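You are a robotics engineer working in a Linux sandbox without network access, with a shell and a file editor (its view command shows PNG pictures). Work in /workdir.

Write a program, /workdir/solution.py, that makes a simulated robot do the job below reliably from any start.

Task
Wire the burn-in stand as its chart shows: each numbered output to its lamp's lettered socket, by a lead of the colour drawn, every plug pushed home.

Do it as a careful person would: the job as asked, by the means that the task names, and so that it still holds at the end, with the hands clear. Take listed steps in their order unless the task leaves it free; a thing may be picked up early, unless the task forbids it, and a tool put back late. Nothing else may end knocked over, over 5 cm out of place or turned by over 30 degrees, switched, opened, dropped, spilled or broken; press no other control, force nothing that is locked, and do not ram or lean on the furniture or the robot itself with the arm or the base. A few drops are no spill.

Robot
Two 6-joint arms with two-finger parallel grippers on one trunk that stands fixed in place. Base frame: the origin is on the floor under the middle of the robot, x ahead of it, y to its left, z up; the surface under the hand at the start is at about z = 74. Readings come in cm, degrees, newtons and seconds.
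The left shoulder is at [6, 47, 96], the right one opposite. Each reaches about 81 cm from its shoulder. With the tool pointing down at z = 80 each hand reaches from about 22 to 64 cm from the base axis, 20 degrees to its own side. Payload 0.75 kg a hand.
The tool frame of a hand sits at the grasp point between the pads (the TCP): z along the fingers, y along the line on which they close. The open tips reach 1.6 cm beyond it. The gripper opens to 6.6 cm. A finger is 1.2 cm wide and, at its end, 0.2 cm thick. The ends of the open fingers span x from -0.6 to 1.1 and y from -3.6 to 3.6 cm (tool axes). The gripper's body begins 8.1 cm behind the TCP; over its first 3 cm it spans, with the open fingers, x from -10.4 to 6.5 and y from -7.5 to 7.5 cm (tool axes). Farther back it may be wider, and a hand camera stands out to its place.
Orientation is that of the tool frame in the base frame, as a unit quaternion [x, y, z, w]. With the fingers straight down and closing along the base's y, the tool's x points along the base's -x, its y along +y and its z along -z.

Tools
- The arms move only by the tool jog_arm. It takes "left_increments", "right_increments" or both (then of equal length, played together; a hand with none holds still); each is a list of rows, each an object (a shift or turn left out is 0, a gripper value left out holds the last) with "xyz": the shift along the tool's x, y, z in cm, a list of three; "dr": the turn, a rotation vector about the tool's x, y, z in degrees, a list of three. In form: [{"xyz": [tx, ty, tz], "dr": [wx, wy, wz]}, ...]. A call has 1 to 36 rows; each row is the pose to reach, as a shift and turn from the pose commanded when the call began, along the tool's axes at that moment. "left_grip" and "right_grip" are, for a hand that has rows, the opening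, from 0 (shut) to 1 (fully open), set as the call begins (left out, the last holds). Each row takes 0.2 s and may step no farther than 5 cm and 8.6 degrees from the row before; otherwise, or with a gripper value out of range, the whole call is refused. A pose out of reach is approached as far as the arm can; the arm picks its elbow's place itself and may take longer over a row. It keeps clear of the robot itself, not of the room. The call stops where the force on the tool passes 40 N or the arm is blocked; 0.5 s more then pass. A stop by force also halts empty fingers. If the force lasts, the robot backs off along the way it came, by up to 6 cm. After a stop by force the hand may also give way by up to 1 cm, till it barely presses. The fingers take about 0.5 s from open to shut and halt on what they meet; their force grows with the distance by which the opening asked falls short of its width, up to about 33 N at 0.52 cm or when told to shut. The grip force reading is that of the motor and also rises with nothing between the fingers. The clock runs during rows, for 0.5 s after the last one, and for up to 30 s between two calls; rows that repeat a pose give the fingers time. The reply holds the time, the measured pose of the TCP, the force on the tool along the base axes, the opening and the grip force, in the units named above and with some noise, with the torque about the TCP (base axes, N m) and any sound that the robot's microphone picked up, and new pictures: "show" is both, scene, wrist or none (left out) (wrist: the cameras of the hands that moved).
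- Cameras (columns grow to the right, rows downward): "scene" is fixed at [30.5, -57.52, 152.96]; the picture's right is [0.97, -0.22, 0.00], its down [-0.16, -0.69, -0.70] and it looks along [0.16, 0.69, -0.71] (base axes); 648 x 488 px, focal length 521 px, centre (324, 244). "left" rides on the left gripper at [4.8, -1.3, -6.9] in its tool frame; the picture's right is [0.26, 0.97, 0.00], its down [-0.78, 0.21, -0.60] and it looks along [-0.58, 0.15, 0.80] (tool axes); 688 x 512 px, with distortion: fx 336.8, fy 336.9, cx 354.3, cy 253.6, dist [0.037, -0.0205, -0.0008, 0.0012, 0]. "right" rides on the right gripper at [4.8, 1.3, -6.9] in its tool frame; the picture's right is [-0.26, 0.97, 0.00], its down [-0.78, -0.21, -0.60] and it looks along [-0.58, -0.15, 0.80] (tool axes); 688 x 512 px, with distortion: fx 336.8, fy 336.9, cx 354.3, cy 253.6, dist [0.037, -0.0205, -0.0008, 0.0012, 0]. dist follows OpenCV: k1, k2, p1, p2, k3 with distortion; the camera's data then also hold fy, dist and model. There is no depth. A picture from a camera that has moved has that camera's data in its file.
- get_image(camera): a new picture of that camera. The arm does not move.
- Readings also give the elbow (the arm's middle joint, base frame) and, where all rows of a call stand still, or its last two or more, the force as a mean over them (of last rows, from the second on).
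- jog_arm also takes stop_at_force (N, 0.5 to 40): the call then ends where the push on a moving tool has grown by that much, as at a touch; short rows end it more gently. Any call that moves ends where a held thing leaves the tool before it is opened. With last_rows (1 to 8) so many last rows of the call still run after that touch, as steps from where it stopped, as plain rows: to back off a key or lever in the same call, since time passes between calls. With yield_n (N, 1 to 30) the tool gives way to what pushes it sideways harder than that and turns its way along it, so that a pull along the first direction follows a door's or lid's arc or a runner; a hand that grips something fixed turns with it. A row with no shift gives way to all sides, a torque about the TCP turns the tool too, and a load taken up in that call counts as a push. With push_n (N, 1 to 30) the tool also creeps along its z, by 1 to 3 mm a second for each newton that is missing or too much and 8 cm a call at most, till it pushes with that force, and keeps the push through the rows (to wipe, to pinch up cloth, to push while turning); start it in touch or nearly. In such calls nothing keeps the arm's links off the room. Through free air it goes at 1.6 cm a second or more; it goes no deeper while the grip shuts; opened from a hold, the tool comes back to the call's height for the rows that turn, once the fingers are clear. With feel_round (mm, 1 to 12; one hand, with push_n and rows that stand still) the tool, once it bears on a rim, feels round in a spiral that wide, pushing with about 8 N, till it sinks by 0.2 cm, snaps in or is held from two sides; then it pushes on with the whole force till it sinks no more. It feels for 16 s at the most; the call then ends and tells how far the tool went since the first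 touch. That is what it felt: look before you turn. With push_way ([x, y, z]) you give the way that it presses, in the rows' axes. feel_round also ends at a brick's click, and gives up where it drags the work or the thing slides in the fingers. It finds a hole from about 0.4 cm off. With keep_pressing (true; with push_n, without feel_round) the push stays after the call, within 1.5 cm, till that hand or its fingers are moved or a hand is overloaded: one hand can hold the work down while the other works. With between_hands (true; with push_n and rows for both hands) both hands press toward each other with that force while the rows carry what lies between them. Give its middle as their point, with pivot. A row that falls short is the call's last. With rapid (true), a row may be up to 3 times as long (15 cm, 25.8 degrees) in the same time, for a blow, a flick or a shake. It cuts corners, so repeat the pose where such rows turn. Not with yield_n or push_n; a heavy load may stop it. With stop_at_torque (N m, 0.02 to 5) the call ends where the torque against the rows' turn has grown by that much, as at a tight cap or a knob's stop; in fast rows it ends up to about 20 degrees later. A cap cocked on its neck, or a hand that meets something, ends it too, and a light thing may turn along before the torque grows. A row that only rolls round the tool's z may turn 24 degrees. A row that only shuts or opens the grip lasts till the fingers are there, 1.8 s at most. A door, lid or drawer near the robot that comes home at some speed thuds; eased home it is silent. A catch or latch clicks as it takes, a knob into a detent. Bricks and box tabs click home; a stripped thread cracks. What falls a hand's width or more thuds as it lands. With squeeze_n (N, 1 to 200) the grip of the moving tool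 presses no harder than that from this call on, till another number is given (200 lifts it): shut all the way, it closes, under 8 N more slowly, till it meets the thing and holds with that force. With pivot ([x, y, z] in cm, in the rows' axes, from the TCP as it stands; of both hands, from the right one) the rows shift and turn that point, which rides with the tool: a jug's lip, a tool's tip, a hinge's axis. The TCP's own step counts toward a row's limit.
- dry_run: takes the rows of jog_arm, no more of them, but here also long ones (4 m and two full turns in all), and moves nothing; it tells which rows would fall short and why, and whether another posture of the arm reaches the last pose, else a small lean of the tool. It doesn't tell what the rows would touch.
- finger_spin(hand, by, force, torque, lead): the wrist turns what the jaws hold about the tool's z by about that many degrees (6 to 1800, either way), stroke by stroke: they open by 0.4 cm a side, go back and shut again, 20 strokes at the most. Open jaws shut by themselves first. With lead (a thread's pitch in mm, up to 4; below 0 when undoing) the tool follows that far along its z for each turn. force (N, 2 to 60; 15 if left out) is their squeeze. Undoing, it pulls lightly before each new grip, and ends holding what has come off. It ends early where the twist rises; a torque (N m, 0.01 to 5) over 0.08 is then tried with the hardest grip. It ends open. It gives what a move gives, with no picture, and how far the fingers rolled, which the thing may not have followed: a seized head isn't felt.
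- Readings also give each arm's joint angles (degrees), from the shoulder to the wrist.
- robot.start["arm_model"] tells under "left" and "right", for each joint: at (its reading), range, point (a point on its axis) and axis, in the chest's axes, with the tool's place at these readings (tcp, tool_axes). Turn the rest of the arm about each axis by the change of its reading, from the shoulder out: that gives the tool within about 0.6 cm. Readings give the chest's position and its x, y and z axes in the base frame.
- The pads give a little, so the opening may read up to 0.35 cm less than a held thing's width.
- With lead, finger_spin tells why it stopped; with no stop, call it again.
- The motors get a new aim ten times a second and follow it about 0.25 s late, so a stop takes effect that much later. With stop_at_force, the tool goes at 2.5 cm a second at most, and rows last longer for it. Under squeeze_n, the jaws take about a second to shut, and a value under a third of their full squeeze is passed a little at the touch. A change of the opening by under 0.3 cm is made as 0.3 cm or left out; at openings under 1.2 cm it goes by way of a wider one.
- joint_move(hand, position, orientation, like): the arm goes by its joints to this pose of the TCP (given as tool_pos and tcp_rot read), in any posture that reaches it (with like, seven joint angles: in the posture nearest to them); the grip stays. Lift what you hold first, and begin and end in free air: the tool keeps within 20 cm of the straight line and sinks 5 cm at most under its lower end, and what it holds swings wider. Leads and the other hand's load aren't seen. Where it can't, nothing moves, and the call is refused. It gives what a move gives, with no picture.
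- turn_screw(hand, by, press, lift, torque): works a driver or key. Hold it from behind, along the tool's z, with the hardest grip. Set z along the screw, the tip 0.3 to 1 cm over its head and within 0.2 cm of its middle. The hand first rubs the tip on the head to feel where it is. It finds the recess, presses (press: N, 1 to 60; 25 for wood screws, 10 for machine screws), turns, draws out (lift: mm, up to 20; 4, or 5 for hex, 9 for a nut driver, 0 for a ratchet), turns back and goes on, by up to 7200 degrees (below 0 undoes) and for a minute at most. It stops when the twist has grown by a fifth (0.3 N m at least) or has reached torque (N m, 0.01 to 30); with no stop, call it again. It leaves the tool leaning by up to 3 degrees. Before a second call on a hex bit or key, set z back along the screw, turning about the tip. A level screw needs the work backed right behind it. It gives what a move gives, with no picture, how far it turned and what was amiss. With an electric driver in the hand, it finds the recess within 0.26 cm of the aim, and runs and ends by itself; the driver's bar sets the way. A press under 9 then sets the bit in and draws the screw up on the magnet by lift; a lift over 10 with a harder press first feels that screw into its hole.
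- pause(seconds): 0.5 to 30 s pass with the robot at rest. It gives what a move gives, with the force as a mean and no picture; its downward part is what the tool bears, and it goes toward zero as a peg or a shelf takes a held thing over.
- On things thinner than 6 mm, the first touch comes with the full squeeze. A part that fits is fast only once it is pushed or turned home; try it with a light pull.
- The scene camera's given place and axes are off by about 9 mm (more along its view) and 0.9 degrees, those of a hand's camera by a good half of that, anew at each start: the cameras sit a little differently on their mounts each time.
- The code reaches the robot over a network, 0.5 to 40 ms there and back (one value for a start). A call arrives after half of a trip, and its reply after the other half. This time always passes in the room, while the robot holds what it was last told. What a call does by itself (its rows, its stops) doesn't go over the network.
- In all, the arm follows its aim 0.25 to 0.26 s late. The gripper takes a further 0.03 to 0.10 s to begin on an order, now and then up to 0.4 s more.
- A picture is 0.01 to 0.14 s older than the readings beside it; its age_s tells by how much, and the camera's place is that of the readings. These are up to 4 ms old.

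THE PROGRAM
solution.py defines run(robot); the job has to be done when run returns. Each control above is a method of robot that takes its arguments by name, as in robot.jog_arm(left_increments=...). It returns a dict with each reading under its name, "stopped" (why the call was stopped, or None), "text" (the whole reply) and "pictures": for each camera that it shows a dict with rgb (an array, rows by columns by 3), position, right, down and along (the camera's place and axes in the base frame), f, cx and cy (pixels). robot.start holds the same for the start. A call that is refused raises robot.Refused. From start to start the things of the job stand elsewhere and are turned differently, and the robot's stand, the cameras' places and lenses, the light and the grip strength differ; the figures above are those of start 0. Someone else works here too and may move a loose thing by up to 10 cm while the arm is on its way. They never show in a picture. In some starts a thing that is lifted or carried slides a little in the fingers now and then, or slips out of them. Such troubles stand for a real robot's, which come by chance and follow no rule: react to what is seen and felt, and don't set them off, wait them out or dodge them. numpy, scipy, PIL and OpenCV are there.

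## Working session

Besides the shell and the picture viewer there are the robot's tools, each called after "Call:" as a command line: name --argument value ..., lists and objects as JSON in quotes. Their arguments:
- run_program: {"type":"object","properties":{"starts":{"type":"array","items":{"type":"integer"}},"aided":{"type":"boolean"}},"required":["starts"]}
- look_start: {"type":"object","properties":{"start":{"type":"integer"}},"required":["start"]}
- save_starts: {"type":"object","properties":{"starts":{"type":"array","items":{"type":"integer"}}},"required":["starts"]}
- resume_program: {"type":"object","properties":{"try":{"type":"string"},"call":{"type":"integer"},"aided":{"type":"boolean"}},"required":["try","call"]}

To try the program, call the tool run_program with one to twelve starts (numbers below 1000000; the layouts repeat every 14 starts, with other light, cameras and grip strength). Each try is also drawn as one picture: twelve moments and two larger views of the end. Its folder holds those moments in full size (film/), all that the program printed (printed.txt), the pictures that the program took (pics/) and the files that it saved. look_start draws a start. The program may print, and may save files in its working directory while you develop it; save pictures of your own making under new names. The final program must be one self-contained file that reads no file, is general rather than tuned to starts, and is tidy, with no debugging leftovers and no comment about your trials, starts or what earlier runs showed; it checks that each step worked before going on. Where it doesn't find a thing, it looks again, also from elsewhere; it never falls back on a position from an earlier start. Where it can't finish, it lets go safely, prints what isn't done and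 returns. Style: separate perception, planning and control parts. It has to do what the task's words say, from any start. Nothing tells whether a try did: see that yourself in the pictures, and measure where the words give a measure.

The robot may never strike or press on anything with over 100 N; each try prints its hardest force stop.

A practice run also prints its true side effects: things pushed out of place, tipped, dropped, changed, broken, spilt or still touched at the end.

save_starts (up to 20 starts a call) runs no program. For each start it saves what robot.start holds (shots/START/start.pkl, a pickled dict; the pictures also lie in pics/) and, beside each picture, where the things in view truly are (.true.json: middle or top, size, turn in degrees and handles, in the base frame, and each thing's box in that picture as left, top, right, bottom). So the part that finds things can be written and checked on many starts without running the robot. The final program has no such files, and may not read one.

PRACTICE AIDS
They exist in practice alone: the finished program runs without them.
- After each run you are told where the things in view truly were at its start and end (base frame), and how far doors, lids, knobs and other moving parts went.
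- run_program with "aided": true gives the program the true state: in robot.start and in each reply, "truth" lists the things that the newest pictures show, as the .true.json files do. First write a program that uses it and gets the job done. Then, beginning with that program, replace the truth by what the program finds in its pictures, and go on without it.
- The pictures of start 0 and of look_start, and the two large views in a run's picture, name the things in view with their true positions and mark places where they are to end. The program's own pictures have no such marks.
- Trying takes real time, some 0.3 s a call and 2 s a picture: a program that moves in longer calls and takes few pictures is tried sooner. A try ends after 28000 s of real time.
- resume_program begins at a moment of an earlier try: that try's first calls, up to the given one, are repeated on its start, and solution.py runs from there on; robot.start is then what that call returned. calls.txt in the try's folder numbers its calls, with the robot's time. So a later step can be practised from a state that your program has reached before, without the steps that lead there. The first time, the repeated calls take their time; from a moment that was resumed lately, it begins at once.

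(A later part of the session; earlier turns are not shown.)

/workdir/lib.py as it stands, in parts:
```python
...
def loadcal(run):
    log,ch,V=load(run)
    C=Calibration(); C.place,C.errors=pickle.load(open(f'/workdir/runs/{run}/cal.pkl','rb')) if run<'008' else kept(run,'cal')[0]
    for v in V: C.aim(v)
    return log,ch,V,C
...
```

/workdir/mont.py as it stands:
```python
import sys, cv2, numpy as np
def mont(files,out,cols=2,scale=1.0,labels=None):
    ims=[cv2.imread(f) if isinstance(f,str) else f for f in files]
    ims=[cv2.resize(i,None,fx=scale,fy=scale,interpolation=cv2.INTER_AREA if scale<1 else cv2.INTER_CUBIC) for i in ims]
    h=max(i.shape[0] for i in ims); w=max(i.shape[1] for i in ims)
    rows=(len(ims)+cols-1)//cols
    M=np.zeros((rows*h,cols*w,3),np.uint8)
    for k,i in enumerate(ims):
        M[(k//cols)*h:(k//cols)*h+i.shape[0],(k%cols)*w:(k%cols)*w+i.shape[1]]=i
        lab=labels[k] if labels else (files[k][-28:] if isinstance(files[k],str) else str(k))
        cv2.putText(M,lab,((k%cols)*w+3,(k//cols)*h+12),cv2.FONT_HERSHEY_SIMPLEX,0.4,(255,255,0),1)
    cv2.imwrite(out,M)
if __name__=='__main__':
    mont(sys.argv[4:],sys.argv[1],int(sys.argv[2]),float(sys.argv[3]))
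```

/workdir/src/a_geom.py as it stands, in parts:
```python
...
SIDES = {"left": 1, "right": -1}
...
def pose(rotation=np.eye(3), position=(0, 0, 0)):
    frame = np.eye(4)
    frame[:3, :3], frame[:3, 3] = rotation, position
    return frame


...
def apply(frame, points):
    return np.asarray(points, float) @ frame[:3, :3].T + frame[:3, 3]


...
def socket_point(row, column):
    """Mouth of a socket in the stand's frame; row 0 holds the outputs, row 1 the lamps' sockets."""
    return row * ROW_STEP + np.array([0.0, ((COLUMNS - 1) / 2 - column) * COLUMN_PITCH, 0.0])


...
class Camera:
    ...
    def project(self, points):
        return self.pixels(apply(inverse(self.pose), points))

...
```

```bash
cd /workdir; cat src/a_geom.py; cat src/b_calib.py
```

```text
"""Wires the burn-in stand as its chart shows.

Units are cm, degrees and newtons; poses are 4 x 4 matrices in the base frame.
The file has five parts: geometry, perception, planning, control and the job.
"""
import itertools
from collections import Counter
from contextlib import suppress
from functools import cached_property

import cv2
import numpy as np
from scipy import ndimage
from scipy.optimize import least_squares, linear_sum_assignment
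from scipy.spatial.transform import Rotation

SIDES = {"left": 1, "right": -1}

# The stand, in its own frame: x into the sockets, y to the left, z up, origin amid the outputs.
COLUMNS = 8
COLUMN_PITCH = 9.0
ROW_STEP = np.array([6.0, 0.0, 5.8])
OUTPUT_HEIGHT = 3.0
SOCKET_BORE = 0.7
STAND_HALF_WIDTH = 38.5
FACE_ABOVE_SOCKET = 3.2
# Steps of the stand's side profile: from this x on, it is this high.
STAND_PROFILE = ((0.0, 2.8), (6.0, 9.0), (9.8, 17.0), (20.0, 45.0))

# The chart: a point amid its lower part, its backward tilt, and where its lines start, bend and end.
CHART_ORIGIN = np.array([21.3, 0.0, 22.0])
CHART_TILT = 20.0
CHART_PITCH = 6.72
CHART_HEIGHTS = (2.4, 3.5, 10.7, 11.9)

# A plug, in its own frame: origin amid the square body, x toward the pin, z up.
COLOURS = ("red", "yellow")
BODY_HALF = np.array([1.3, 0.65, 0.65])
BODY_BEVEL = 0.2
PIN_TIP = 2.3
BOOT_END = -2.3
CORD_LENGTH = 29.6
CORD_RADIUS = 0.22

# Corners of a finger's end in the tool frame, y counted from the inner face.
FINGER_CORNERS = np.array([[0.92, -0.03, 1.6], [-0.13, -0.03, 1.6]])
FINGER_EDGE = np.array([[-0.13, 0, 1.6], [-3.3, 0, -5]])
FULL_OPENING = 6.6
# What the opening reads on a plug that is gripped by its faces, and by its edges.
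GRIPPED_WIDTH = 1.19
EDGEWISE_WIDTH = 1.66
# Outermost points of the rest of the hand, mirrored in y: finger roots, camera, rail and bracket.
HAND_POINTS = np.array([(x, side * y, z) for side in (-1, 1) for x, y, z in (
    (-3.3, 3, -5), (3, 3, -5), (5.7, 2.4, -7), (6.6, 2.4, -8.1), (-4, 7.5, -8.1), (3, 7.5, -8.1), (-11, 3, -9.5), (-12, 3, -11.8))])


# ---------------------------------------------------------------- geometry

def unit(v):
    v = np.asarray(v, float)
    return v / np.linalg.norm(v, axis=-1, keepdims=True)


def turn(rotvec):
    """Rotation matrix of a rotation vector in degrees."""
    return cv2.Rodrigues(np.radians(np.asarray(rotvec, float)))[0]


def rotvec(matrix):
    return Rotation.from_matrix(matrix[:3, :3]).as_rotvec(degrees=True)


def pose(rotation=np.eye(3), position=(0, 0, 0)):
    frame = np.eye(4)
    frame[:3, :3], frame[:3, 3] = rotation, position
    return frame


def inverse(frame):
    return pose(frame[:3, :3].T, -frame[:3, :3].T @ frame[:3, 3])


def apply(frame, points):
    return np.asarray(points, float) @ frame[:3, :3].T + frame[:3, 3]


def shifted(frame, shift):
    return pose(frame[:3, :3], frame[:3, 3] + shift)


def lifted(tool, height):
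    """A tool's pose, raised in the plane between its fingers."""
    return shifted(tool, height * (np.array([0, 0, 1]) - tool[2, 1] * tool[:3, 1]))


def difference(target, frame):
    """Shift and turn (base axes) that take frame to target."""
    return np.r_[target[:3, 3] - frame[:3, 3], rotvec(target[:3, :3] @ frame[:3, :3].T)]


def moved(frame, step):
    return pose(turn(step[3:]) @ frame[:3, :3], frame[:3, 3] + step[:3])


def orthonormal(matrix):
    u, _, vt = np.linalg.svd(matrix)
    return u @ vt


def wrap(angle):
    return (angle + 180.0) % 360.0 - 180.0


def heading_of(direction):
    return np.degrees(np.arctan2(direction[1], direction[0]))


def hand_rotation(heading, lean):
    """Fingers down, then leaned forward by lean and turned to the heading."""
    return turn([0, 0, heading]) @ turn([0, -lean, 0]) @ np.diag([-1.0, 1.0, -1.0])


def plug_rotation(heading, pitch=0.0):
    return turn([0, 0, heading]) @ turn([0, -pitch, 0])


def socket_point(row, column):
    """Mouth of a socket in the stand's frame; row 0 holds the outputs, row 1 the lamps' sockets."""
    return row * ROW_STEP + np.array([0.0, ((COLUMNS - 1) / 2 - column) * COLUMN_PITCH, 0.0])


def table_height(stand):
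    return stand[2, 3] - OUTPUT_HEIGHT


class Chain:
    """Forward and inverse kinematics of one arm."""

    def __init__(self, model, chest):
        self.used = [j for j, axis in enumerate(model["axis"]) if np.any(axis)]
        self.at = np.array(model["at"], float)[self.used]
        self.limits = np.array(model["range"], float)[self.used]
        self.axes = unit(np.array(model["axis"])[self.used]) @ chest[:3, :3].T
        self.points = apply(chest, np.array(model["point"])[self.used])
        self.tool = chest @ pose(orthonormal(np.array(model["tool_axes"]).T), model["tcp"])

    def forward(self, angles):
        """The tool's pose, and each joint's axis and a point on it."""
        rotation, shift = np.eye(3), np.zeros(3)
        axes, points = np.empty((6, 3)), np.empty((6, 3))
        for j in range(6):
            axes[j], points[j] = rotation @ self.axes[j], rotation @ self.points[j] + shift
            rotation = rotation @ turn(self.axes[j] * (angles[j] - self.at[j]))
            shift = points[j] - rotation @ self.points[j]
        return pose(rotation, shift) @ self.tool, axes, points

    def jacobian(self, angles):
        tool, axes, points = self.forward(angles)
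        return tool, np.vstack([np.radians(np.cross(axes, tool[:3, 3] - points)).T, axes.T])

    def solve(self, target, seed):
        """Joint angles near seed that reach the target, or None."""
        angles = np.array(seed, float)
        for _ in range(25):
            tool, jacobian = self.jacobian(angles)
            error = difference(target, tool)
            if np.abs(error).max() < 2e-3:
                return angles
            step = np.linalg.solve(jacobian.T @ jacobian + 1e-6 * np.eye(6), jacobian.T @ error)
            angles += step * min(1.0, 20.0 / np.abs(step).max())
        return None

    def posture(self, target):
        """The posture that reaches the target with the elbow up and the wrist bent forward, or None."""
        wrist = apply(target @ inverse(self.tool), self.points[4])
        if np.linalg.norm(wrist - self.points[1]) > np.linalg.norm(np.diff(self.points[[1, 2, 4]], axis=0), axis=1).sum():
            return None
        for bend in (60, -40):
            angles = self.solve(target, [heading_of(wrist - self.points[0]) * self.axes[0, 2], 20, 80, 0, bend, 0])
            if angles is not None and wrap(angles[4]) < 0:
                angles = self.solve(target, angles * [1, 1, 1, 1, -1, 1] + [0, 0, 0, 180, 0, 180])
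            if angles is not None and self.margin(wrap(angles)) > 7:
                return wrap(angles)
        return None

    def margin(self, angles):
        """Degrees left to the nearest joint limit."""
        return min((angles - self.limits[:, 0]).min(), (self.limits[:, 1] - angles).min())


class Camera:
    """One picture with its lens and its pose (x right, y down, z along)."""

    def __init__(self, picture):
        self.rgb = np.asarray(picture["rgb"])
        self.matrix = np.array([[picture["f"], 0, picture["cx"]],
                                [0, picture.get("fy", picture["f"]), picture["cy"]], [0, 0, 1.0]])
        self.distortion = np.array(picture.get("dist", np.zeros(5)), float)
        axes = np.column_stack([picture["right"], picture["down"], picture["along"]])
        self.read_pose = pose(orthonormal(axes), picture["position"])
        self.pose = self.read_pose

    def pixels(self, local):
        """Pixels of points in the camera's frame; points out of the lens's field give NaN."""
        depth = np.where(local[..., 2] > 0.5, local[..., 2], np.nan)
        x, y = local[..., 0] / depth, local[..., 1] / depth
        k1, k2, p1, p2, k3 = self.distortion
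        r2 = x * x + y * y
        gain = np.where(r2 < 2.4, 1 + r2 * (k1 + r2 * (k2 + r2 * k3)), np.nan)
        u = x * gain + 2 * p1 * x * y + p2 * (r2 + 2 * x * x)
        v = y * gain + p1 * (r2 + 2 * y * y) + 2 * p2 * x * y
        return np.stack([u * self.matrix[0, 0] + self.matrix[0, 2],
                         v * self.matrix[1, 1] + self.matrix[1, 2]], -1)

    def project(self, points):
        return self.pixels(apply(inverse(self.pose), points))

    def local_rays(self, pixels):
        flat = cv2.undistortPoints(np.array(pixels, float).reshape(-1, 1, 2), self.matrix, self.distortion)
        return np.column_stack([flat[:, 0], np.ones(len(flat))])

    def rays(self, pixels):
        return self.local_rays(pixels) @ self.pose[:3, :3].T

    def sample(self, image, points, outside=0):
        """Values of an image of this camera at a grid of points in space."""
        at = np.nan_to_num(self.project(points), nan=-9.0).astype(np.float32)
        return cv2.remap(image, at[..., 0], at[..., 1], cv2.INTER_LINEAR, borderValue=outside)


# ---------------------------------------------------------------- perception: stand and calibration

NOMINAL_TABLE = 74.0
# Until the stand's ends are known, its rows count as longer.
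ANY_COLUMNS = range(-6, COLUMNS + 6)


def find_dots(rgb):
    """Dark round spots on a light ground: rows of column, row and half-length in pixels."""
    grey = rgb.astype(np.float32).mean(2)
    disc = cv2.getStructuringElement(cv2.MORPH_ELLIPSE, (33, 33))
    ground = cv2.morphologyEx(cv2.GaussianBlur(grey, (0, 0), 0.7), cv2.MORPH_CLOSE, disc)
    dark = (grey < 0.62 * ground) & (ground > 45)
    count, labels, stats, _ = cv2.connectedComponentsWithStats(dark.astype(np.uint8))
    dots = []
    for label in range(1, count):
        x, y, w, h, area = stats[label]
        inside = min(x, y) >= 3 and x + w + 3 <= grey.shape[1] and y + h + 3 <= grey.shape[0]
        if area < 5 or max(w, h) > 40 or not inside:
            continue
        window = np.s_[y - 2:y + h + 2, x - 2:x + w + 2]
        spot = labels[window] == label
        spread = np.linalg.eigvalsh(np.cov(np.nonzero(spot), bias=True) + np.eye(2) / 12)
        if area < 0.95 * 4 * np.pi * np.sqrt(spread.prod()) or spread[1] > 5 * spread[0]:
            continue
        weight = np.clip(0.85 - grey[window] / ground[window], 0, 1) * ndimage.binary_dilation(spot, np.ones((3, 3)))
        row, column = ndimage.center_of_mass(weight)
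        dots.append((x - 2 + column, y - 2 + row, 2 * np.sqrt(spread[1])))
    return np.array(dots).reshape(-1, 3)


def match_dots(camera, dots, points, slack):
    """Pairs points with dots, for a camera whose aim may be off by slack degrees.

    Returns the indices of the points, their pixels and the camera pose that fits them, or None.
    """
    if len(dots) < 3:
        return None
    local = apply(inverse(camera.pose), points)
    expected, seen = unit(local), unit(camera.local_rays(dots[:, :2]))
    bore = 2 * dots[None, :, 2] * local[:, 2:] / camera.matrix[0, 0]
    near = expected @ seen.T > np.cos(np.radians(slack))
    pairs = np.argwhere(near & (np.abs(bore / SOCKET_BORE - 1.1) < 0.4))
    best_score, best = 0.0, []
    for (i, j), (k, m) in itertools.combinations(pairs, 2):
        if i == k or j == m:
            continue
        a, b = expected[[i, k]], seen[[j, m]]
        aim = orthonormal(b.T @ a + np.outer(np.cross(*b), np.cross(*a)))
        if np.linalg.norm(rotvec(aim)) > slack:
            continue
        miss = np.degrees(np.linalg.norm(expected[pairs[:, 0]] @ aim.T - seen[pairs[:, 1]], axis=1))
        chosen = {pairs[n, 0]: n for n in np.argsort(-miss) if miss[n] < 1.5}
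        score = sum(2 - miss[n] for n in chosen.values())
        if score > best_score:
            best_score, best = score, [pairs[n] for n in chosen.values()]
    while len(best) >= 3:
        index, pixels = [i for i, _ in best], dots[[j for _, j in best], :2]

        def residuals(step):
            error = camera.pixels(apply(inverse(moved(camera.pose, step)), points[index])) - pixels
            return np.r_[np.nan_to_num(error.ravel(), nan=99) / 0.08, step[:3] / (0.25 * slack), step[3:] / (0.5 * slack)]

        fit = least_squares(residuals, np.zeros(6), method="lm")
        error = 0.08 * np.linalg.norm(fit.fun[:-6].reshape(-1, 2), axis=1)
        if error.max() < 0.3 and np.abs(fit.fun[-6:]).max() < 2.5:
            return index, pixels, moved(camera.pose, fit.x)
        best.pop(int(error.argmax()))
    return None


def finger_edge(grey, start, end, outward, reach):
    """The straight edge of a dark finger near the line start-end, as a line in homogeneous pixels."""
    normal = unit([start[1] - end[1], end[0] - start[0]])
    normal = normal * np.sign(normal @ outward)
    offsets = np.arange(-reach, reach + 0.1, 0.25)
    along = np.linspace(0.15, 0.85, 24)[:, None] * (end - start) + start
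    grid = along[:, None] + offsets[None, :, None] * normal
    profile = ndimage.map_coordinates(grey, [grid[..., 1], grid[..., 0]], order=1, mode="nearest")
    slope = np.clip(ndimage.gaussian_filter1d(profile, 3, axis=1, order=1), 0, None)
    found = along + offsets[slope.argmax(1), None] * normal
    dx, dy, x, y = cv2.fitLine(found.astype(np.float32), cv2.DIST_L1, 0, 0.01, 0.01).ravel()
    return np.array([-dy, dx, dy * x - dx * y])


def find_finger_corners(cameras, mount, opening):
    """Pixels of the end corners of both open fingers, from pictures with changing backgrounds."""
    grey = np.max([camera.rgb for camera in cameras], 0).astype(np.float32).mean(2)
    camera = cameras[0]
    outlines = []
    for sign in (-1, 1):
        near, far = (FINGER_CORNERS + [0, opening / 2, 0]) * [1, sign, 1]
        outline = np.array([near + [0.8, sign * 1.0, -3.0], near, far, far + [-0.6, 0, -3.0]])
        outlines.append(camera.pixels(apply(inverse(mount), outline)))
    found = []
    for outline in outlines:
        inner = outline.mean(0)
        normals = []
        for a, b in zip(outline, outline[1:]):
            normal = unit([a[1] - b[1], b[0] - a[0]])
            normals.append(normal * np.sign(normal @ (a - inner)))
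        spots = np.concatenate([a + np.linspace(0.1, 0.9, 8)[:, None] * (b - a) for a, b in zip(outline, outline[1:])])
        across = np.repeat(normals, 8, axis=0)
        shifts = np.mgrid[-100:101:2, -100:101:2].reshape(2, -1).T
        sides = [ndimage.map_coordinates(grey, np.moveaxis((spots + side * across)[None] + shifts[:, None], -1, 0)[::-1],
                                         order=1, mode="nearest") for side in (3, -3)]
        outline = outline + shifts[np.mean(np.log(sides[0] + 5) - np.log(sides[1] + 5), 1).argmax()]
        lines = [finger_edge(grey, a, b, normal, 9) for a, b, normal in zip(outline, outline[1:], normals)]
        for first, second in zip(lines, lines[1:]):
            corner = np.cross(first, second)
            found.append(corner[:2] / corner[2])
    return np.array(found)


class Calibration:
    """The stand's place and each arm's joint, camera and finger offsets, fitted to sightings of sockets."""

    ARM_SPREAD = np.r_[1.0, 0.5, 0.5, 3.0, 3.0, 5.0, 0.45, 0.45, 0.8, [0.5] * 3, [0.1] * 3]

    def __init__(self):
        self.place = np.array([0.0, 0.0, NOMINAL_TABLE + OUTPUT_HEIGHT, 0.0])
        self.errors = {side: np.zeros(15) for side in SIDES}
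        self.sightings = {side: [] for side in SIDES}
        self.fingers = {}

    @staticmethod
    def stand_pose(place):
        return pose(turn([0, 0, place[3]]), place[:3])

    @property
    def stand(self):
        return self.stand_pose(self.place)

    @property
    def table(self):
        return table_height(self.stand)

    def offsets(self, side):
        return self.errors[side][:6]

    def finger_shift(self, side):
        """Where the fingers' frame lies in the tool frame of the arm's model."""
        return pose(position=self.errors[side][12:])

    @staticmethod
    def true_poses(errors, axes, points, read_poses):
        """True camera poses for a stack of readings."""
        frames = read_poses @ pose(turn(errors[9:12]), errors[6:9])
        for j in reversed(range(6)):
            joint = np.tile(np.eye(4), (len(frames), 1, 1))
            joint[:, :3, :3] = Rotation.from_rotvec(axes[:, j] * errors[j], degrees=True).as_matrix()
            joint[:, :3, 3] = points[:, j] - np.einsum("nij,nj->ni", joint[:, :3, :3], points[:, j])
            frames = joint @ frames
        return frames

    @staticmethod
    def true_mount(errors, view):
        """The true pose of a hand's camera in the fingers' frame."""
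        return shifted(view.read_mount @ pose(turn(errors[9:12]), errors[6:9]), -errors[12:])

    def aim(self, view):
        """Sets the pose of a hand's picture to the best estimate."""
        view.pose = self.true_poses(self.errors[view.side], view.axes[None], view.points[None], view.read_pose[None])[0]

    def search(self, view, slack):
        """Guesses the stand's place, up to whole columns; True if the picture shows both rows of sockets."""
        self.aim(view)
        lattice = np.array([socket_point(row, column) for row in (0, 1) for column in ANY_COLUMNS])
        guesses = []
        for x, y in itertools.product(np.arange(44.0, 62.0, 3.0), np.arange(0.0, COLUMN_PITCH, 3.0)):
            place = np.r_[x, y, self.place[2:]]
            match = match_dots(view, view.dots, lattice + place[:3], slack)
            if match is not None and len(match[0]) >= 5 and min(np.bincount(np.array(match[0]) // len(ANY_COLUMNS), minlength=2)) >= 2:
                step = difference(match[2], view.pose)
                guesses.append((len(match[0]) - 0.1 * np.linalg.norm(step[:3]), place - np.r_[step[:2], 0, 0]))
        if guesses:
            self.place = max(guesses, key=lambda guess: guess[0])[1]
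        return bool(guesses)

    def add(self, view, slack, columns):
        """Takes in the sockets that a picture shows; returns how many."""
        self.aim(view)
        names = np.array([(row, column) for row in (0, 1) for column in columns])
        match = match_dots(view, view.dots, apply(self.stand, [socket_point(*name) for name in names]), slack)
        if match is None or (slack > 3 and len(match[0]) < 4):
            return 0
        self.sightings[view.side].append((view, names[match[0]], match[1]))
        return len(match[0])

    def match_anew(self, views, columns):
        """Matches all pictures again under the present estimate; returns in how many of them each column shows."""
        self.sightings = {side: [] for side in SIDES}
        for view in views:
            self.add(view, 2.5, columns)
        return Counter(int(column) for side in SIDES for _, names, _ in self.sightings[side] for _, column in names)

    def solve(self):
        data = {}
        for side, sightings in self.sightings.items():
            if sightings:
                views = [view for view, _, _ in sightings]
                data[side] = (np.array([v.axes for v in views]), np.array([v.points for v in views]), np.array([v.read_pose for v in views]),
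                              np.concatenate([[n] * len(s[1]) for n, s in enumerate(sightings)]),
                              np.array([socket_point(*name) for s in sightings for name in s[1]]),
                              np.concatenate([s[2] for s in sightings]))
        start = np.concatenate([self.place] + [self.errors[side] for side in SIDES])

        def residuals(values):
            parts = [(values[:4] - start[:4]) / 5.0]
            for side, errors in zip(SIDES, values[4:].reshape(2, 15)):
                parts.append(errors / self.ARM_SPREAD)
                if side not in self.fingers:
                    continue
                lens, corners, seen = self.fingers[side]
                parts.append((lens.pixels(apply(inverse(self.true_mount(errors, lens)), corners)) - seen).ravel() / 0.8)
                if side in data:
                    axes, points, read_poses, which, sockets, pixels = data[side]
                    frames = self.true_poses(errors, axes, points, read_poses)[which]
                    offsets = apply(self.stand_pose(values[:4]), sockets) - frames[:, :3, 3]
                    parts.append((lens.pixels(np.einsum("nij,ni->nj", frames[:, :3, :3], offsets)) - pixels).ravel() / 0.6)
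            return np.nan_to_num(np.concatenate(parts), nan=99.0)

        fit = least_squares(residuals, start, loss="soft_l1", f_scale=2.0, max_nfev=30)
        self.place = fit.x[:4]
        self.errors = dict(zip(SIDES, fit.x[4:].reshape(2, 15)))
        self.fit_rms = np.sqrt(np.mean(fit.fun ** 2))  # dev

    def adopt(self, other, side):
        self.errors[side], self.fingers[side] = other.errors[side], other.fingers[side]

    def fit(self, views):
        """Fits everything to the pictures of both hands; True if they show the whole stand."""
        for side in SIDES:
            own = calibrate_arm([view for view in views if view.side == side])
            if own is None:
                return False
            self.adopt(own, side)
            if side == "left":
                self.place, self.sightings = own.place, own.sightings
            else:
                columns = round(apply(inverse(self.stand), own.stand[:3, 3])[1] / COLUMN_PITCH)
                self.sightings[side] = [(view, names - [0, columns], pixels) for view, names, pixels in own.sightings[side]]
        self.solve()
        seen = self.match_anew(views, ANY_COLUMNS)
        first = max(ANY_COLUMNS, key=lambda first: sum(seen[first + n] for n in range(COLUMNS)))
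        self.place[:3] = apply(self.stand, [0, -first * COLUMN_PITCH, 0])
        seen = self.match_anew(views, range(COLUMNS))
        self.solve()
        self.seen = seen  # dev
        for view in views:
            self.aim(view)
        return all(seen[column] for column in range(COLUMNS))


def calibrate_arm(views):
    """The calibration of one arm that explains most of its pictures, or None."""
    if len(views) < 5:
        return None
    lens, side, unplaced = views[0], views[0].side, Calibration()
    corners = np.concatenate([(FINGER_CORNERS + [0, lens.opening / 2, 0]) * [1, sign, 1] for sign in (-1, 1)])
    for _ in range(2):
        mount = unplaced.true_mount(unplaced.errors[side], lens)
        unplaced.fingers[side] = lens, corners, find_finger_corners(views, mount, lens.opening)
        unplaced.solve()
    best = 0, None
    for slack, seed in itertools.product((12, 20), views):
        own = Calibration()
        own.adopt(unplaced, side)
        if not own.search(seed, slack):
            continue
        for view in sorted(views, key=lambda view: np.linalg.norm(difference(view.read_pose, seed.read_pose) / [1, 1, 1, 2, 2, 2])):
            if own.add(view, slack if len(own.sightings[side]) < 3 else 4, ANY_COLUMNS):
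                own.solve()
        count = own.match_anew(views, ANY_COLUMNS).total()
        note("  arm", side, slack, views.index(seed), count, len(own.sightings[side]))  # dev
        best = max(best, (count, own), key=lambda option: option[0])
        if len(own.sightings[side]) > 0.75 * len(views):
            break
    return best[1] if best[0] >= 25 else None


class HandView(Camera):
    """A picture of a hand's camera, with the arm's posture when it was taken."""

    def __init__(self, reply, side, chain):
        super().__init__(reply["pictures"][side])
        self.side = side
        self.opening = reply[side + "_width"]
        _, self.axes, self.points = chain.forward(np.array(reply[side + "_joint angles"])[chain.used])
        self.read_mount = inverse(read_tool(reply, side)) @ self.read_pose
        self.maps = colour_maps(self.rgb)

    @cached_property
    def dots(self):
        return find_dots(self.rgb)


def read_tool(reply, side):
    return pose(Rotation.from_quat(reply[side + "_tcp_rot"]).as_matrix(), reply[side + "_tool_pos"])
```

```bash
cd /workdir; cat an38.py; cat ctx.py; cat lib.py | head -80; ls runs | tail -12; python3 short.py 013_start21 -q | head -60 | cut -c1-220
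```

```text
import glob,re,sys,numpy as np
np.set_printoptions(precision=2,suppress=True,linewidth=190)
num=lambda s:[float(x) for x in re.findall(r'-?\d+\.?\d*(?:e-?\d+)?',s)]
R=[]
for run in sorted(glob.glob('runs/01[23]_*')):
    L=open(f'{run}/notes.txt').read().replace('array','').split('\n')
    for i,l in enumerate(L):
        m=re.search(r'-> \((\d), (\d)\) (\w+) hold \[(.*?)\] roll (\S+)',l)
        if not l.startswith('MOVE') or not m: continue
        near=[];P=[];H=[];on=None;tries=0
        for t in L[i+1:]:
            if t.startswith('survey'): break
            if t.startswith(' near'): near=num(t); aim='None' not in t
            if t.startswith(' held'): H.append(num(t))
            if t.startswith(' push 2 '): tries+=1; P=[]
            if t.startswith(' push on'): on=num(t)
            elif t.startswith(' push'): P.append(num(t))
        if near and P: R.append((run[5:],(int(m.group(1)),int(m.group(2))),m.group(3)[0],-num(m.group(4))[1],aim,tries,on is not None,near[:3],P[0][1:4],P[-1][1:4],P[-1][0],H[0][:6],H[-1][9:14]))
print('aim seen',{s:np.mean([r[4] for r in R if r[2]==s]) for s in 'lr'},len(R))
for r in R:
    if r[5]>1 or not r[6] or r[0]==sys.argv[1]: print(r[0],r[1],r[2],'l%.0f'%r[3],'aim'*r[4],r[5],'ok' if r[6] else 'FAIL',np.array(r[7][1:]),np.array(r[8]),np.array(r[9]),r[10],np.array(r[11])[[0,2,4]],np.array(r[12]))
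import sys,re
def ctx(run,call,n=99):
    L=[re.sub(r'\s+',' ',l.replace('array','').replace('np.float64','')).strip() for l in open(f'/workdir/runs/{run}/notes.txt').read().split('\n')]
    i=[k for k,l in enumerate(L) if l.startswith('MOVE') and l.endswith(f'call {call}')][0]
    out=[]
    for l in L[i+1:]:
        if l.startswith('survey'): break
        if l.startswith('down') and not l.startswith('down 0 ') and len(sys.argv)<5: continue
        out.append(l[:150])
    print('==',run,call); print('\n'.join(out[-n:]))
if __name__=='__main__':
    for c in sys.argv[2].split(','): ctx(sys.argv[1],int(c),int(sys.argv[3]) if len(sys.argv)>3 else 99)
import sys,pickle,time,glob
for f in sorted(glob.glob('/workdir/src/[a-z]_*.py')): exec(compile(open(f).read(),f,'exec'))
from mont import mont
np.set_printoptions(precision=2,suppress=True,linewidth=190)
def note(*a): print(*a)
def keep(*a): pass
class LazyView(HandView):
    def __init__(s,*a):
        global colour_maps
        real=colour_maps; colour_maps=lambda rgb:None
        super().__init__(*a); colour_maps=real; del s.maps
    def __getattr__(s,n):
        if n=='maps': s.maps=colour_maps(s.rgb); return s.maps
        raise AttributeError(n)
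def kept(run,name): return [v for n,v in pickle.load(open(f'/workdir/runs/{run}/kept.pkl','rb')) if n==name]
WANT=None
def load(run):
    log=pickle.load(open(f'/workdir/runs/{run}/log.pkl','rb'))
    st=log[0][2]
    ch={s:Chain(st['arm_model'][s],pose(np.eye(3),[0,0,96])) for s in SIDES}
    V=[]
    files={c:iter(sorted(glob.glob(f'/workdir/runs/{run}/pics/*_{c}.png'),key=lambda f:int(f.split('/')[-1].split('_')[0]))) for c in ('left','right','scene')}
    for i,(n,kw,r) in enumerate(log):
        for c,p in r.get('pictures',{}).items():
            if 'rgb' not in p:
                p['file']=next(files[c])
                if WANT is None or WANT(i): p['rgb']=cv2.imread(p['file'])[...,::-1]
    for i,(n,kw,r) in enumerate(log):
        for s in SIDES:
            if s in r.get('pictures',{}) and n!='get_image' and 'rgb' in r['pictures'][s]:
                v=LazyView(r,s,ch[s]); v.call=i; v.reply=r; V.append(v)
    return log,ch,V
def loadcal(run):
    log,ch,V=load(run)
    C=Calibration(); C.place,C.errors=pickle.load(open(f'/workdir/runs/{run}/cal.pkl','rb')) if run<'008' else kept(run,'cal')[0]
    for v in V: C.aim(v)
    return log,ch,V,C
def true_tool(r,s,ch,C):
    q=np.array(r[s+'_joint angles'])[ch[s].used]
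    return ch[s].forward(q+C.offsets(s))[0]@C.finger_shift(s)
def truths(log):
    T={}
    for n,kw,r in log:
        for t in r.get('truth',[]):
            if 'plug' in t['name']: T[tuple(np.round(t['centre'][:2],0))]=t
    return list(T.values())
def truth_frame(t):
    F=pose(plug_rotation(t['yaw']+90),t['centre']); F[2,3]=74.65
    return F@pose(position=[0.8,0,0])
def topdown(views,z,x0=18,x1=60,y0=-55,y1=55,s=10):
    xs=np.arange(x1,x0,-1/s); ys=np.arange(y1,y0,-1/s)
    G=np.zeros((len(xs),len(ys),3)); G[...,0]=xs[:,None]; G[...,1]=ys[None]; G[...,2]=z
    acc=np.zeros(G.shape); W=np.zeros(G.shape[:2])
    for v in views:
        w=v.sample(v.maps,G)[...,3]*(1/np.linalg.norm(G-v.pose[:3,3],axis=2))**6*1e8
        acc+=v.sample(v.rgb,G)*w[...,None]; W+=w
    im=np.clip(1.3*acc/(W[...,None]+1e-9),0,255).astype(np.uint8)[...,::-1].copy()
    px=lambda p:(int(round((y1-p[1])*s)),int(round((x1-p[0])*s)))
    return im,px,G
def surveys(run,which=None,y0=-60,y1=55,s=8):
    log,ch,V,C=loadcal(run); ims=[]
    for k,(call,n,plugs) in enumerate(kept(run,'survey')):
        if which is not None and k not in which: continue
        S=[v for v in V if v.call<call][-n:]
        im,px,G=topdown(S,75,x0=18,x1=58,y0=y0,y1=y1,s=s)
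        for c,F,q,sock,cord,doubt in plugs:
            cv2.arrowedLine(im,px(F[:3,3]),px(apply(F,[3,0,0])),(255,255,255) if cord is not None else (255,0,255),1)
            if cord is not None: cv2.polylines(im,[np.array([px(p) for p in cord])],False,(255,128,0),1)
        cv2.putText(im,f'call {call}',(30,12),0,0.4,(255,255,255))
        ims.append(im)
    return ims
def pics(run,calls,out='tmp/m.png',cols=3,scale=0.66,crop=None,gain=1.4):
    log,ch,V=load(run); W=[v for v in V if v.call in calls]
    ims=[np.clip(v.rgb[::-1,::-1,::-1]*gain,0,255).astype(np.uint8) for v in W] if crop is None else [np.clip(v.rgb[crop[0]:crop[1],crop[2]:crop[3]][::-1,::-1,::-1]*gain,0,255).astype(np.uint8) for v in W]
    mont(ims,out,cols,scale,[f'{v.call} {v.side}' for v in W])
def leads(run,side):
    """per call: read angles, command angles, joint torque from wrench"""
    log=pickle.load(open(f'/workdir/runs/{run}/log.pkl','rb'))
    class Rb: start=log[0][2]
    A=Arm(Rb,side,Calibration()); cmd=A.chain.forward(A.read_angles)[0]; out=[]; ok=True
012_start8
012_start9
013_start15
013_start17
013_start19
013_start20
013_start21
013_start23
013_start25
013_start26
013_start27
013_start28
   calibrated [50.97 5.98 76.99 -0.2 ] 0.48 [8, 13, 15, 15, 8, 12, 13, 10] 020 101 211 350 431 540 670 761
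38 L76 y(38,-22,0.1) h17 (0, 7) r l28 r0 g0 c0.0
75 L76 y(38,-18,0.2) h62 (1, 6) r l22 r0 g0 c0.4
113 L67 r(45,-29,0.0) h2 (0, 6) r l28 r0 g0 c0.0
154 L67 r(45,-32,-0.0) h-42 (1, 7) r l28 r0 g0 c0.0
191 L10 y(41,28,0.1) h-19 (0, 1) l l28 r0 g0 c1.1
227 L10 y(44,33,0.2) h16 (1, 0) l l28 r0 g0 c0.0
264 L54 r(41,1,0.1) h-8 (0, 5) r l28 r0 g0 c0.0
300 L54 r(42,5,0.1) h45 (1, 4) r l35 r12 g0 c1.2
341 L21 y(44,15,0.1) h-22 (1, 1) l l28 r0 g0 c0.0
393 L21 y(42,10,0.2) h-68 (0, 2) l l28 r0 g0 c0.0
446 L02 r(41,40,0.2) h-15 TOW 35,41>29,41 h-14 l l-10 r0 gcord c5.0
486 L43 y(44,-5,0.0) h-20 TOW 35,-2>30,-11 h-22 r l8 r0 gcord c5.0
528 L02 r(36,40,0.2) h-11 REL 34,22 h-30 l l-0 r0 g0 c5.1
571 L02 r(41,42,0.3) h38 (0, 0) l l22 r0 g0 c1.1
   SETBACK the plug can't be pushed home as it is held 585
615 L35 r(35,22,0.2) h-64 REL 31,-5 h0 l l28 r0 g0 c3.6
658 L35 r(31,-5,0.2) h2 (1, 5) r l28 r0 g0 c0.0
711 L35 r(36,15,0.2) h117 TOW 38,11>34,4 h114 l Fl0 r0 gcord c7.0
753 L35 r(33,9,0.2) h117 REL 43,8 h0 l Fl-0 r0 g0 c6.5
797 L35 r(43,9,0.2) h36 (0, 3) l l28 r0 g0 c0.2
848 L43 y(39,-9,0.3) h3 TOW 33,-10>29,-10 h10 r l8 r0 gcord c6.5
875 L43 y(36,-10,0.1) h6 REL 40,10 h30 r l38 r0 g0 c5.4
918 L43 y(40,-9,0.2) h-44 (0, 4) l l28 r0 g0 c0.0
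956 L43 y(40,10,0.1) h50 (1, 3) l l28 r0 g0 c0.0
994 L02 r(43,23,0.0) h65 TOW 38,15>30,15 h49 l l8 r0 gcord c8.0
1021 L02 r(43,22,0.5) h23 TOW 33,20>33,7 h-1 l l8 r0 gcord c10.2
1048 L02 r(36,16,0.2) h74 (0, 0) l l22 r0 g0 c6.4
   SETBACK the plug can't be pushed home as it is held 1063
1078 L02 r(43,40,0.2) h-2 (0, 0) l l16 r0 g5 c3.4
   SETBACK the plug can't be pushed home as it is held 1093
1108 L02 r(43,43,0.2) h10 (0, 0) l l22 r0 g0 c1.0
   SETBACK the plug can't be pushed home as it is held 1123
1138 L02 r(43,43,0.2) h-18 (0, 0) l l16 r0 g2 c1.5
   SETBACK the plug can't be pushed home as it is held 1161
1191 L02 r(44,42,0.5) h10 (0, 0) l l22 r0 g0 c0.4
   SETBACK the plug would not go in 1232
1262 L02 r(44,42,0.5) h-20 (0, 0) l l22 r0 g0 c0.4
   SETBACK the plug can't be pushed home as it is held 1276
1306 L02 r(44,42,0.5) h-21 (0, 0) l l22 r0 g0 c0.4
   SETBACK the plug would not go in 1343
1373 L02 r(43,42,0.5) h-23 (0, 0) l l22 r0 g0 c0.4
   SETBACK the plug can't be pushed home as it is held 1387
1417 L02 r(43,42,0.5) h-23 (0, 0) l l22 r0 g0 c0.4
   SETBACK the plug can't be pushed home as it is held 1431
1461 L02 r(43,42,0.5) h-23 (0, 0) l l22 r0 g0 c0.4
   SETBACK the plug can't be pushed home as it is held 1475
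1505 L43 y(56,10,8.2) h0 (1, 3) l l28 r0 g0 c0.0
1553 L02 r(43,43,0.6) h-25 (0, 0) l l22 r0 g0 c0.4
   SETBACK the plug would not go in 1590
1620 L43 y(50,1,2.4) h0 (0, 4) l l28 r0 g0 c4.0
1668 L02 r(43,42,0.6) h-26 (0, 0) l l22 r0 g0 c0.4
   SETBACK the plug can't be pushed home as it is held 1682
1697 L02 r(43,44,0.3) h-36 (0, 0) l l22 r0 g0 c0.4
   SETBACK the plug can't be pushed home as it is held 1712
1727 L43 y(50,1,2.4) h0 (0, 4) l l28 r0 g0 c4.0
1761 L02 r(43,43,0.3) h-35 (0, 0) l l22 r0 g0 c0.4
   SETBACK the plug would not go in 1799
1814 L02 r(43,43,0.3) h-35 (0, 0) l l22 r0 g0 c0.4
   SETBACK the plug can't be pushed home as it is held 1829
```

```bash
cd /workdir; python3 ctx.py 013_start21 571,1191,1306 | cut -c1-170; python3 an38.py 013_start21 | cut -c1-200
```

```text
== 013_start21 571
approach 1 [ 0.12 0.09 -0.19 -3.53 1.63 0.68] 0.95 0 z 0.68
approach 2 [ 0.1 0.08 -0.15 -3.96 2.46 0.89] 0.95 0 z 0.72
down 0 [-0.03 -0.06 -0.12 -0.03 0.12 -0.19] [-0.9 0.1 1.4]
shut 1.2
held [-0.1 -0. 0.1 -0.33 -2.2 0.19] 0.94 0 1.2 tips [-0.2 -0.42 0.79 -0.07] gap 0.18
held [ 0. 0. 0.06 -0.33 -0.56 0.34] 0.94 0 1.2 tips [-0.2 -0.49 0.79 -0.14] gap 0.15
failed: the plug can't be pushed home as it is held
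SETBACK the plug can't be pushed home as it is held 585
== 013_start21 1191
approach 1 [ 0.14 0.05 -0.17 -2.49 2.51 1.8 ] 0.95 0 z 0.94
approach 2 [ 0.14 0.05 -0.19 -2.72 2.78 1.87] 0.95 0 z 0.93
down 0 [ 0.15 -0.03 0.07 -0.01 -0.65 0.02] [-2.7 1.9 0.9]
shut 1.2
held [-0.13 -0.02 0.29 -0.52 -2.43 0.31] 0.92 0 1.2 tips [-0.39 -0.83 0.6 -0.49] gap 0.27
held [-0.05 -0.01 0.04 -0.29 0.05 0.13] 0.92 0 1.2 tips [-0.35 -0.87 0.65 -0.53] gap 0.22
near [-1.41 0.17 -0. ] [-0.19 -0.3 -1.08 0.49 0.09 -0.69] None
held [-0. 0.01 0.02 -0.29 -0.24 0. ] 0.92 0 1.2 tips [-0.35 -0.89 0.64 -0.56] gap 0.2
near [-1.45 0.01 -0.1 ] [-0.25 -0.42 -0.88 -0.29 0.07 0.15] None
push 2 [-1.02 -0.07 -0.04] [-7.72 -0.06 2.25] call 1208
push 7 [-1.02 -0.08 -0.06] [-13.53 -0.31 2.86] call 1209
push 13 [-1.01 -0.07 -0.07] [-17.65 -0.45 1.11] call 1210
held [ 0.01 -0.01 -0.06 -0.22 0.6 -0.05] 0.92 0 1.2 tips [-0.35 -0.84 0.64 -0.49] gap 0.25
held [ 0.01 0.02 0. -0.24 -0.06 -0.05] 0.92 0 1.2 tips [-0.36 -0.84 0.64 -0.49] gap 0.25
near [-1.4 -0. 0.04] [-0.4 -0.36 -0.78 0.21 -0.34 -0.22] None
push 2 [-1.02 -0.02 -0.07] [-7.82 0.53 2.26] call 1216
push 7 [-1.01 -0.02 -0.09] [-12.87 0.74 2.98] call 1217
push 13 [-0.99 -0.02 -0.1 ] [-18.91 -0.6 1.56] call 1218
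held [ 0.01 -0. -0. -0.23 -0.28 -0.03] 0.93 0 1.2 tips [-0.37 -0.83 0.62 -0.49] gap 0.25
held [ 0. -0. -0.03 -0.21 0.55 -0.02] 0.92 0 1.2 tips [-0.37 -0.81 0.62 -0.46] gap 0.29
near [-1.36 -0.03 -0.05] [-0.38 -0.51 -0.71 -0.17 -0.18 0.12] None
push 2 [-0.97 0.01 0.09] [-9.44 0.51 4.74] call 1224
push 7 [-0.96 0. 0.07] [-16.38 0.55 6.72] call 1225
push 13 [-0.96 0.01 0.06] [-20.88 -0.17 5.58] call 1226
failed: the plug would not go in
SETBACK the plug would not go in 1232
== 013_start21 1306
approach 1 [ 0.13 0.04 -0.09 -1.29 2.73 1.99] 0.95 0 z 1.03
approach 2 [ 0.12 0.05 -0.09 -1.26 3.23 2.1 ] 0.95 0 z 1.03
down 0 [ 0.04 -0.04 0.09 -0.12 -0.1 0.28] [ 0.1 -0.6 0.8]
shut 1.2
held [-0.02 -0.02 0.15 -0.32 -1.25 0.21] 0.93 0 1.2 tips [-0.37 -0.69 0.61 -0.32] gap 0.38
held [ 0. -0. 0.11 -0.37 -1.77 0.1 ] 0.93 0 1.2 tips [-0.4 -0.79 0.59 -0.45] gap 0.27
near [-1.38 -0.03 -0.16] [-0.22 -0.44 -0.87 -0.17 0.06 0.19] None
push 2 [-0.99 0.03 -0.04] [-6.55 0.21 1.89] call 1319
push 7 [-0.97 0.04 -0.05] [-12.39 0.43 2.7 ] call 1320
push 13 [-0.95 0.03 -0.06] [-18.03 0. 2.37] call 1321
held [-0.04 -0. 0.03 -0.26 0.28 0.09] 0.92 0 1.2 tips [-0.35 -0.82 0.64 -0.48] gap 0.24
held [-0.03 0. 0.01 -0.19 0.54 0.06] 0.92 0 1.2 tips [-0.32 -0.83 0.67 -0.48] gap 0.24
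near [-1.38 0.12 -0.05] [-0.32 -0.43 -0.73 0.3 -0.31 -0.36] None
push 2 [-1.05 -0.13 -0.09] [-7.56 0.4 3.06] call 1327
push 7 [-1.04 -0.14 -0.15] [-11.28 -0.61 1.47] call 1328
push 13 [-1.04 -0.14 -0.16] [-16.25 -0.98 0.01] call 1329
held [ 0.07 0.01 -0.07 -0.2 -0.47 -0.05] 0.93 0 1.2 tips [-0.4 -0.76 0.59 -0.41] gap 0.3
held [-0. -0.01 -0.03 -0.25 0.31 0.13] 0.93 0 1.2 tips [-0.39 -0.73 0.6 -0.38] gap 0.32
near [-1.45 -0.09 -0.02] [-0.32 -0.34 -0.9 -0.06 -0.03 -0.37] None
push 2 [-1. 0.01 -0.06] [-5.9 0.69 1.58] call 1335
push 7 [-0.98 0.01 -0.09] [-12.55 -0.26 2.24] call 1336
push 13 [-0.96 0. -0.12] [-19.68 0.08 3.85] call 1337
failed: the plug would not go in
SETBACK the plug would not go in 1343
aim seen {'l': np.float64(0.7298850574712644), 'r': np.float64(0.7115384615384616)} 330
012_start13 (1, 0) l l28 aim 1 FAIL [-0.08  0.01] [-0.58  0.33  0.15] [0.81 0.17 1.06] 37.0 [ 0.31 -0.09  0.05] [ 2.33 -1.27  3.15 -0.62 -1.71]
012_start13 (1, 0) l l28 aim 2 FAIL [ 0.07 -0.06] [-0.59  0.14  0.24] [0.92 0.04 1.12] 37.0 [ 0.32 -0.2  -0.39] [ 1.26 -0.83  2.14 -0.26 -0.81]
012_start13 (1, 0) l l28 aim 1 FAIL [-0.07  0.01] [-0.53  0.22  0.16] [1.   0.19 1.15] 37.0 [ 0.52 -0.48  0.63] [ 2.08 -0.95  2.92 -0.32 -1.56]
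012_start13 (1, 1) l l28 aim 1 FAIL [ 0.03 -0.03] [-0.57  0.14  0.14] [ 0.56 -0.08  0.79] 37.0 [ 0.19 -0.18  0.58] [ 2.24 -1.18  3.05 -0.52 -1.63]
012_start13 (1, 1) l l28  3 FAIL [ 0.   -0.04] [-0.5   0.36  0.09] [ 0.21  0.09 -0.21] 37.0 [ 0.27 -0.12  0.61] [ 0.37 -0.25  0.89  0.66  0.41]
012_start13 (1, 1) l l28 aim 2 ok [-0.   -0.07] [-0.48  0.26  0.22] [ 0.51 -0.12 -0.13] 37.0 [ 0.26 -0.17  1.62] [-0.6  -0.31  0.29  0.24  1.01]
012_start2 (1, 0) l l28 aim 2 ok [ 0. -0.] [-0.7  -0.09  0.12] [ 0.22  0.06 -0.11] 19.0 [ 0.15 -0.1   1.12] [-0.51 -0.19  0.41  0.31  0.89]
012_start7 (0, 1) l l28  1 FAIL [0.05 0.01] [-0.74 -0.07  0.24] [ 0.8  -0.26  0.83] 37.0 [0.03 0.05 0.42] [ 0.89 -0.14  1.42  0.77 -0.12]
012_start7 (0, 1) l l28 aim 1 FAIL [-0.   -0.13] [-0.74  0.12  0.18] [0.72 0.16 0.83] 37.0 [0.04 0.   0.88] [ 0.73 -0.14  1.23  0.78  0.07]
012_start7 (1, 1) l l28 aim 2 ok [-0.04 -0.02] [-0.55  0.2  -0.02] [ 0.38  0.04 -0.23] 25.0 [ 0.22  0.01 -1.62] [-0.39 -0.23  0.52  0.28  0.78]
012_start8 (0, 3) r l28  2 ok [0.08 0.08] [-0.85 -0.15  0.01] [ 0.02 -0.2  -0.01] 19.0 [-0.08 -0.06  2.43] [-0.09 -0.47  0.79  0.09  0.51]
012_start8 (0, 0) l l28 aim 2 ok [ 0.13 -0.07] [-0.83 -0.09 -0.04] [ 0.05 -0.12 -0.06] 25.0 [-0.05  0.11  0.11] [-0.21 -0.5   0.71  0.    0.59]
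013_start15 (1, 0) l l28 aim 2 ok [ 0.03 -0.04] [-0.7   0.    0.09] [ 0.24  0.02 -0.12] 19.0 [ 0.09 -0.06  0.93] [-0.42 -0.39  0.5   0.11  0.8 ]
013_start17 (1, 0) l l28 aim 2 ok [-0.01  0.02] [-0.63  0.05  0.13] [ 0.39  0.06 -0.09] 31.0 [ 0.11 -0.05  1.4 ] [-0.3  -0.17  0.57  0.42  0.73]
013_start20 (0, 7) r l22 aim 2 ok [-0.15 -0.02] [-0.75 -0.09 -0.04] [ 0.13 -0.07 -0.04] 19.0 [-0.31  0.19 -0.19] [ 0.1  -0.6   1.02 -0.09  0.29]
013_start21 (0, 7) r l28 aim 1 ok [-0.04 -0.03] [-0.69 -0.1   0.06] [ 0.17 -0.07 -0.04] 19.0 [-0.05  0.01  1.76] [-0.3  -0.34  0.61  0.18  0.69]
013_start21 (1, 6) r l22 aim 1 ok [-0.13  0.  ] [-0.66 -0.1  -0.02] [ 0.27 -0.03 -0.23] 25.0 [ 0.2  -0.2  -2.84] [-0.57 -0.02  0.42  0.32  0.53]
013_start21 (0, 6) r l28 aim 1 ok [-0.02 -0.04] [-0.82 -0.01 -0.08] [ 0.1  -0.04 -0.08] 19.0 [-0.01 -0.03  0.56] [-0.29 -0.3   0.63  0.21  0.67]
013_start21 (1, 7) r l28 aim 1 ok [ 0.06 -0.07] [-0.76 -0.13  0.07] [ 0.01 -0.04 -0.1 ] 19.0 [ 0.15 -0.08  2.2 ] [-0.5  -0.36  0.41  0.16  0.89]
013_start21 (0, 1) l l28  1 ok [ 0.07 -0.05] [-0.8  -0.01  0.16] [ 0.03 -0.05  0.13] 19.0 [-0.03  0.16 -1.67] [-0.24 -0.42  0.7   0.05  0.6 ]
013_start21 (1, 0) l l28  1 ok [ 0.03 -0.09] [-0.88 -0.05  0.15] [ 0.06 -0.09  0.17] 19.0 [-0.01  0.19 -4.62] [-0.44 -0.48  0.51 -0.05  0.72]
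013_start21 (0, 5) r l28 aim 1 ok [-0.01 -0.09] [-0.81 -0.01 -0.07] [ 0.05 -0.01 -0.07] 19.0 [ 0.   -0.02  0.9 ] [-0.5  -0.5   0.41  0.01  0.89]
013_start21 (1, 4) r l35 aim 1 ok [-0.03 -0.15] [-0.79  0.06 -0.08] [ 0.13  0.04 -0.1 ] 19.0 [ 0.01 -0.01  0.97] [-0.37 -0.47  0.48  0.13  0.82]
013_start21 (1, 1) l l28  3 ok [ 0.02 -0.1 ] [-0.84  0.06  0.04] [ 0.01 -0.01  0.17] 19.0 [-0.02  0.15 -7.36] [-0.53 -0.52  0.44 -0.13  0.62]
013_start21 (0, 2) l l28  1 ok [-0.08  0.02] [-0.81  0.02 -0.01] [ 0.05 -0.06  0.13] 25.0 [ 0.05  0.17 -3.02] [-0.36 -0.52  0.59 -0.07  0.69]
013_start21 (1, 5) r l28 aim 1 ok [ 0.03 -0.08] [-0.74 -0.1   0.05] [ 0.19 -0.02 -0.16] 25.0 [ 0.04 -0.09  2.13] [-0.37 -0.35  0.54  0.18  0.76]
013_start21 (0, 3) l l28  1 ok [ 0.08 -0.05] [-0.89 -0.13  0.17] [-0.03 -0.16  0.16] 19.0 [-0.08 -0.02 -2.22] [-0.3  -0.36  0.64  0.11  0.66]
013_start21 (0, 4) l l28  1 ok [ 0.02 -0.  ] [-0.76 -0.04  0.08] [ 0.12 -0.16  0.07] 25.0 [ 0.09  0.04 -2.59] [-0.67 -0.32  0.28  0.13  1.  ]
013_start21 (1, 3) l l28  1 ok [ 0.06 -0.06] [-0.8  -0.    0.25] [ 0.04 -0.1   0.22] 25.0 [-0.06  0.12 -4.49] [-0.27 -0.51  0.69 -0.08  0.52]
013_start21 (0, 0) l l16  1 FAIL [ 0.05 -0.03] [-0.95 -0.09  0.09] [-0.93 -0.1   0.07] 13.0 [-0.01  0.23 -3.64] [-0.7  -0.72  0.34 -0.52 -0.03]
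013_start21 (0, 0) l l22  3 FAIL [-0.03 -0.05] [-0.97  0.01  0.09] [-0.96  0.01  0.06] 13.0 [-0.13  0.29 -2.43] [-0.37 -0.81  0.62 -0.46  0.29]
013_start21 (0, 0) l l22  3 FAIL [-0.09 -0.02] [-1.    0.01 -0.06] [-0.96  0.   -0.12] 13.0 [-0.02  0.15 -1.25] [-0.39 -0.73  0.6  -0.38  0.32]
013_start21 (0, 0) l l22  3 FAIL [-0.06 -0.07] [-1.03 -0.08 -0.04] [-1.01 -0.07 -0.07] 13.0 [-0.01  0.17 -3.21] [-0.32 -0.77  0.68 -0.43  0.19]
013_start21 (0, 0) l l22  3 FAIL [ 0.06 -0.12] [-1.05  0.   -0.14] [-1.03 -0.01 -0.16] 13.0 [-0.03  0.18 -2.56] [-0.3  -0.55  0.69 -0.21  0.2 ]
013_start21 (0, 0) l l22  3 FAIL [ 0.11 -0.04] [-0.97  0.01  0.07] [-0.96  0.01  0.04] 13.0 [ 0.05  0.27 -5.08] [-0.35 -0.61  0.65 -0.28  0.21]
013_start21 (0, 0) l l22  3 FAIL [-0.02 -0.03] [-1.05 -0.04 -0.14] [-1.03 -0.05 -0.18] 13.0 [-0.05  0.23 -3.88] [-0.38 -0.63  0.61 -0.3   0.23]
013_start27 (0, 1) l l28 aim 2 ok [-0.08  0.03] [-0.6   0.26  0.03] [ 0.31 -0.03 -0.03] 25.0 [ 0.21 -0.13 -1.01] [-0.52  0.21  0.37  0.77  0.93]
```

```bash
cd /workdir; cat > an39.py <<'EOF'
from lib import *
import lib,sys
run=sys.argv[1]; calls=eval(sys.argv[2]); sock=eval(sys.argv[3])
lib.WANT=lambda i: i in calls
log,ch,V,C=loadcal(run)
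print(C.place); 
for s in SIDES: print(s,C.errors[s])
ims=[]
for v in V:
    im=np.clip(v.rgb[...,::-1]*1.5,0,255).astype(np.uint8).copy()
    for s in np.ndindex(2,8):
        p=v.project(apply(C.stand,socket_point(*s)))
        if np.isfinite(p).all(): cv2.circle(im,tuple(p.round().astype(int)),3,(255,0,255) if s==sock else (0,255,0),1)
    for d in v.dots: cv2.circle(im,(int(d[0]),int(d[1])),int(d[2])+3,(255,255,0),1)
    ims.append(im[::-1,::-1].copy())
    print(v.call,v.side,[ (t['name'],t['centre']) for t in v.reply.get('truth',[]) if 'plug' in t['name'] and abs(t['centre'][1]-v.pose[1,3])<6])
mont(ims,'tmp/m.png',3,0.8,[f'{v.call} {v.side}' for v in V])
EOF
python3 an39.py 013_start21 "list(range(1196,1215))" "(0,0)"
```

```text
[50.97  5.98 76.99 -0.2 ]
left [-0.78 -0.05 -0.26  3.37 -1.35 -0.35 -1.02  0.66  0.8   0.02 -0.06 -0.28  0.05  0.13 -0.03]
right [ 0.29  0.07  0.11 -1.86 -0.82  0.14 -0.27  0.61 -0.34 -0.   -0.1  -0.13 -0.06  0.01 -0.09]
1200 left [('red plug', [45.4, 37.9, 76.8]), ('yellow plug', [55.1, 37.8, 82.8])]
1201 left [('red plug', [46.8, 37.9, 76.6]), ('yellow plug', [55.1, 37.8, 82.8])]
1205 left [('red plug', [47.1, 37.7, 76.8]), ('yellow plug', [55.1, 37.8, 82.7])]
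1212 left [('red plug', [45.9, 37.8, 76.6]), ('yellow plug', [55.1, 37.8, 82.7])]
1213 left [('red plug', [47.0, 37.9, 76.8]), ('yellow plug', [55.1, 37.8, 82.7])]
```

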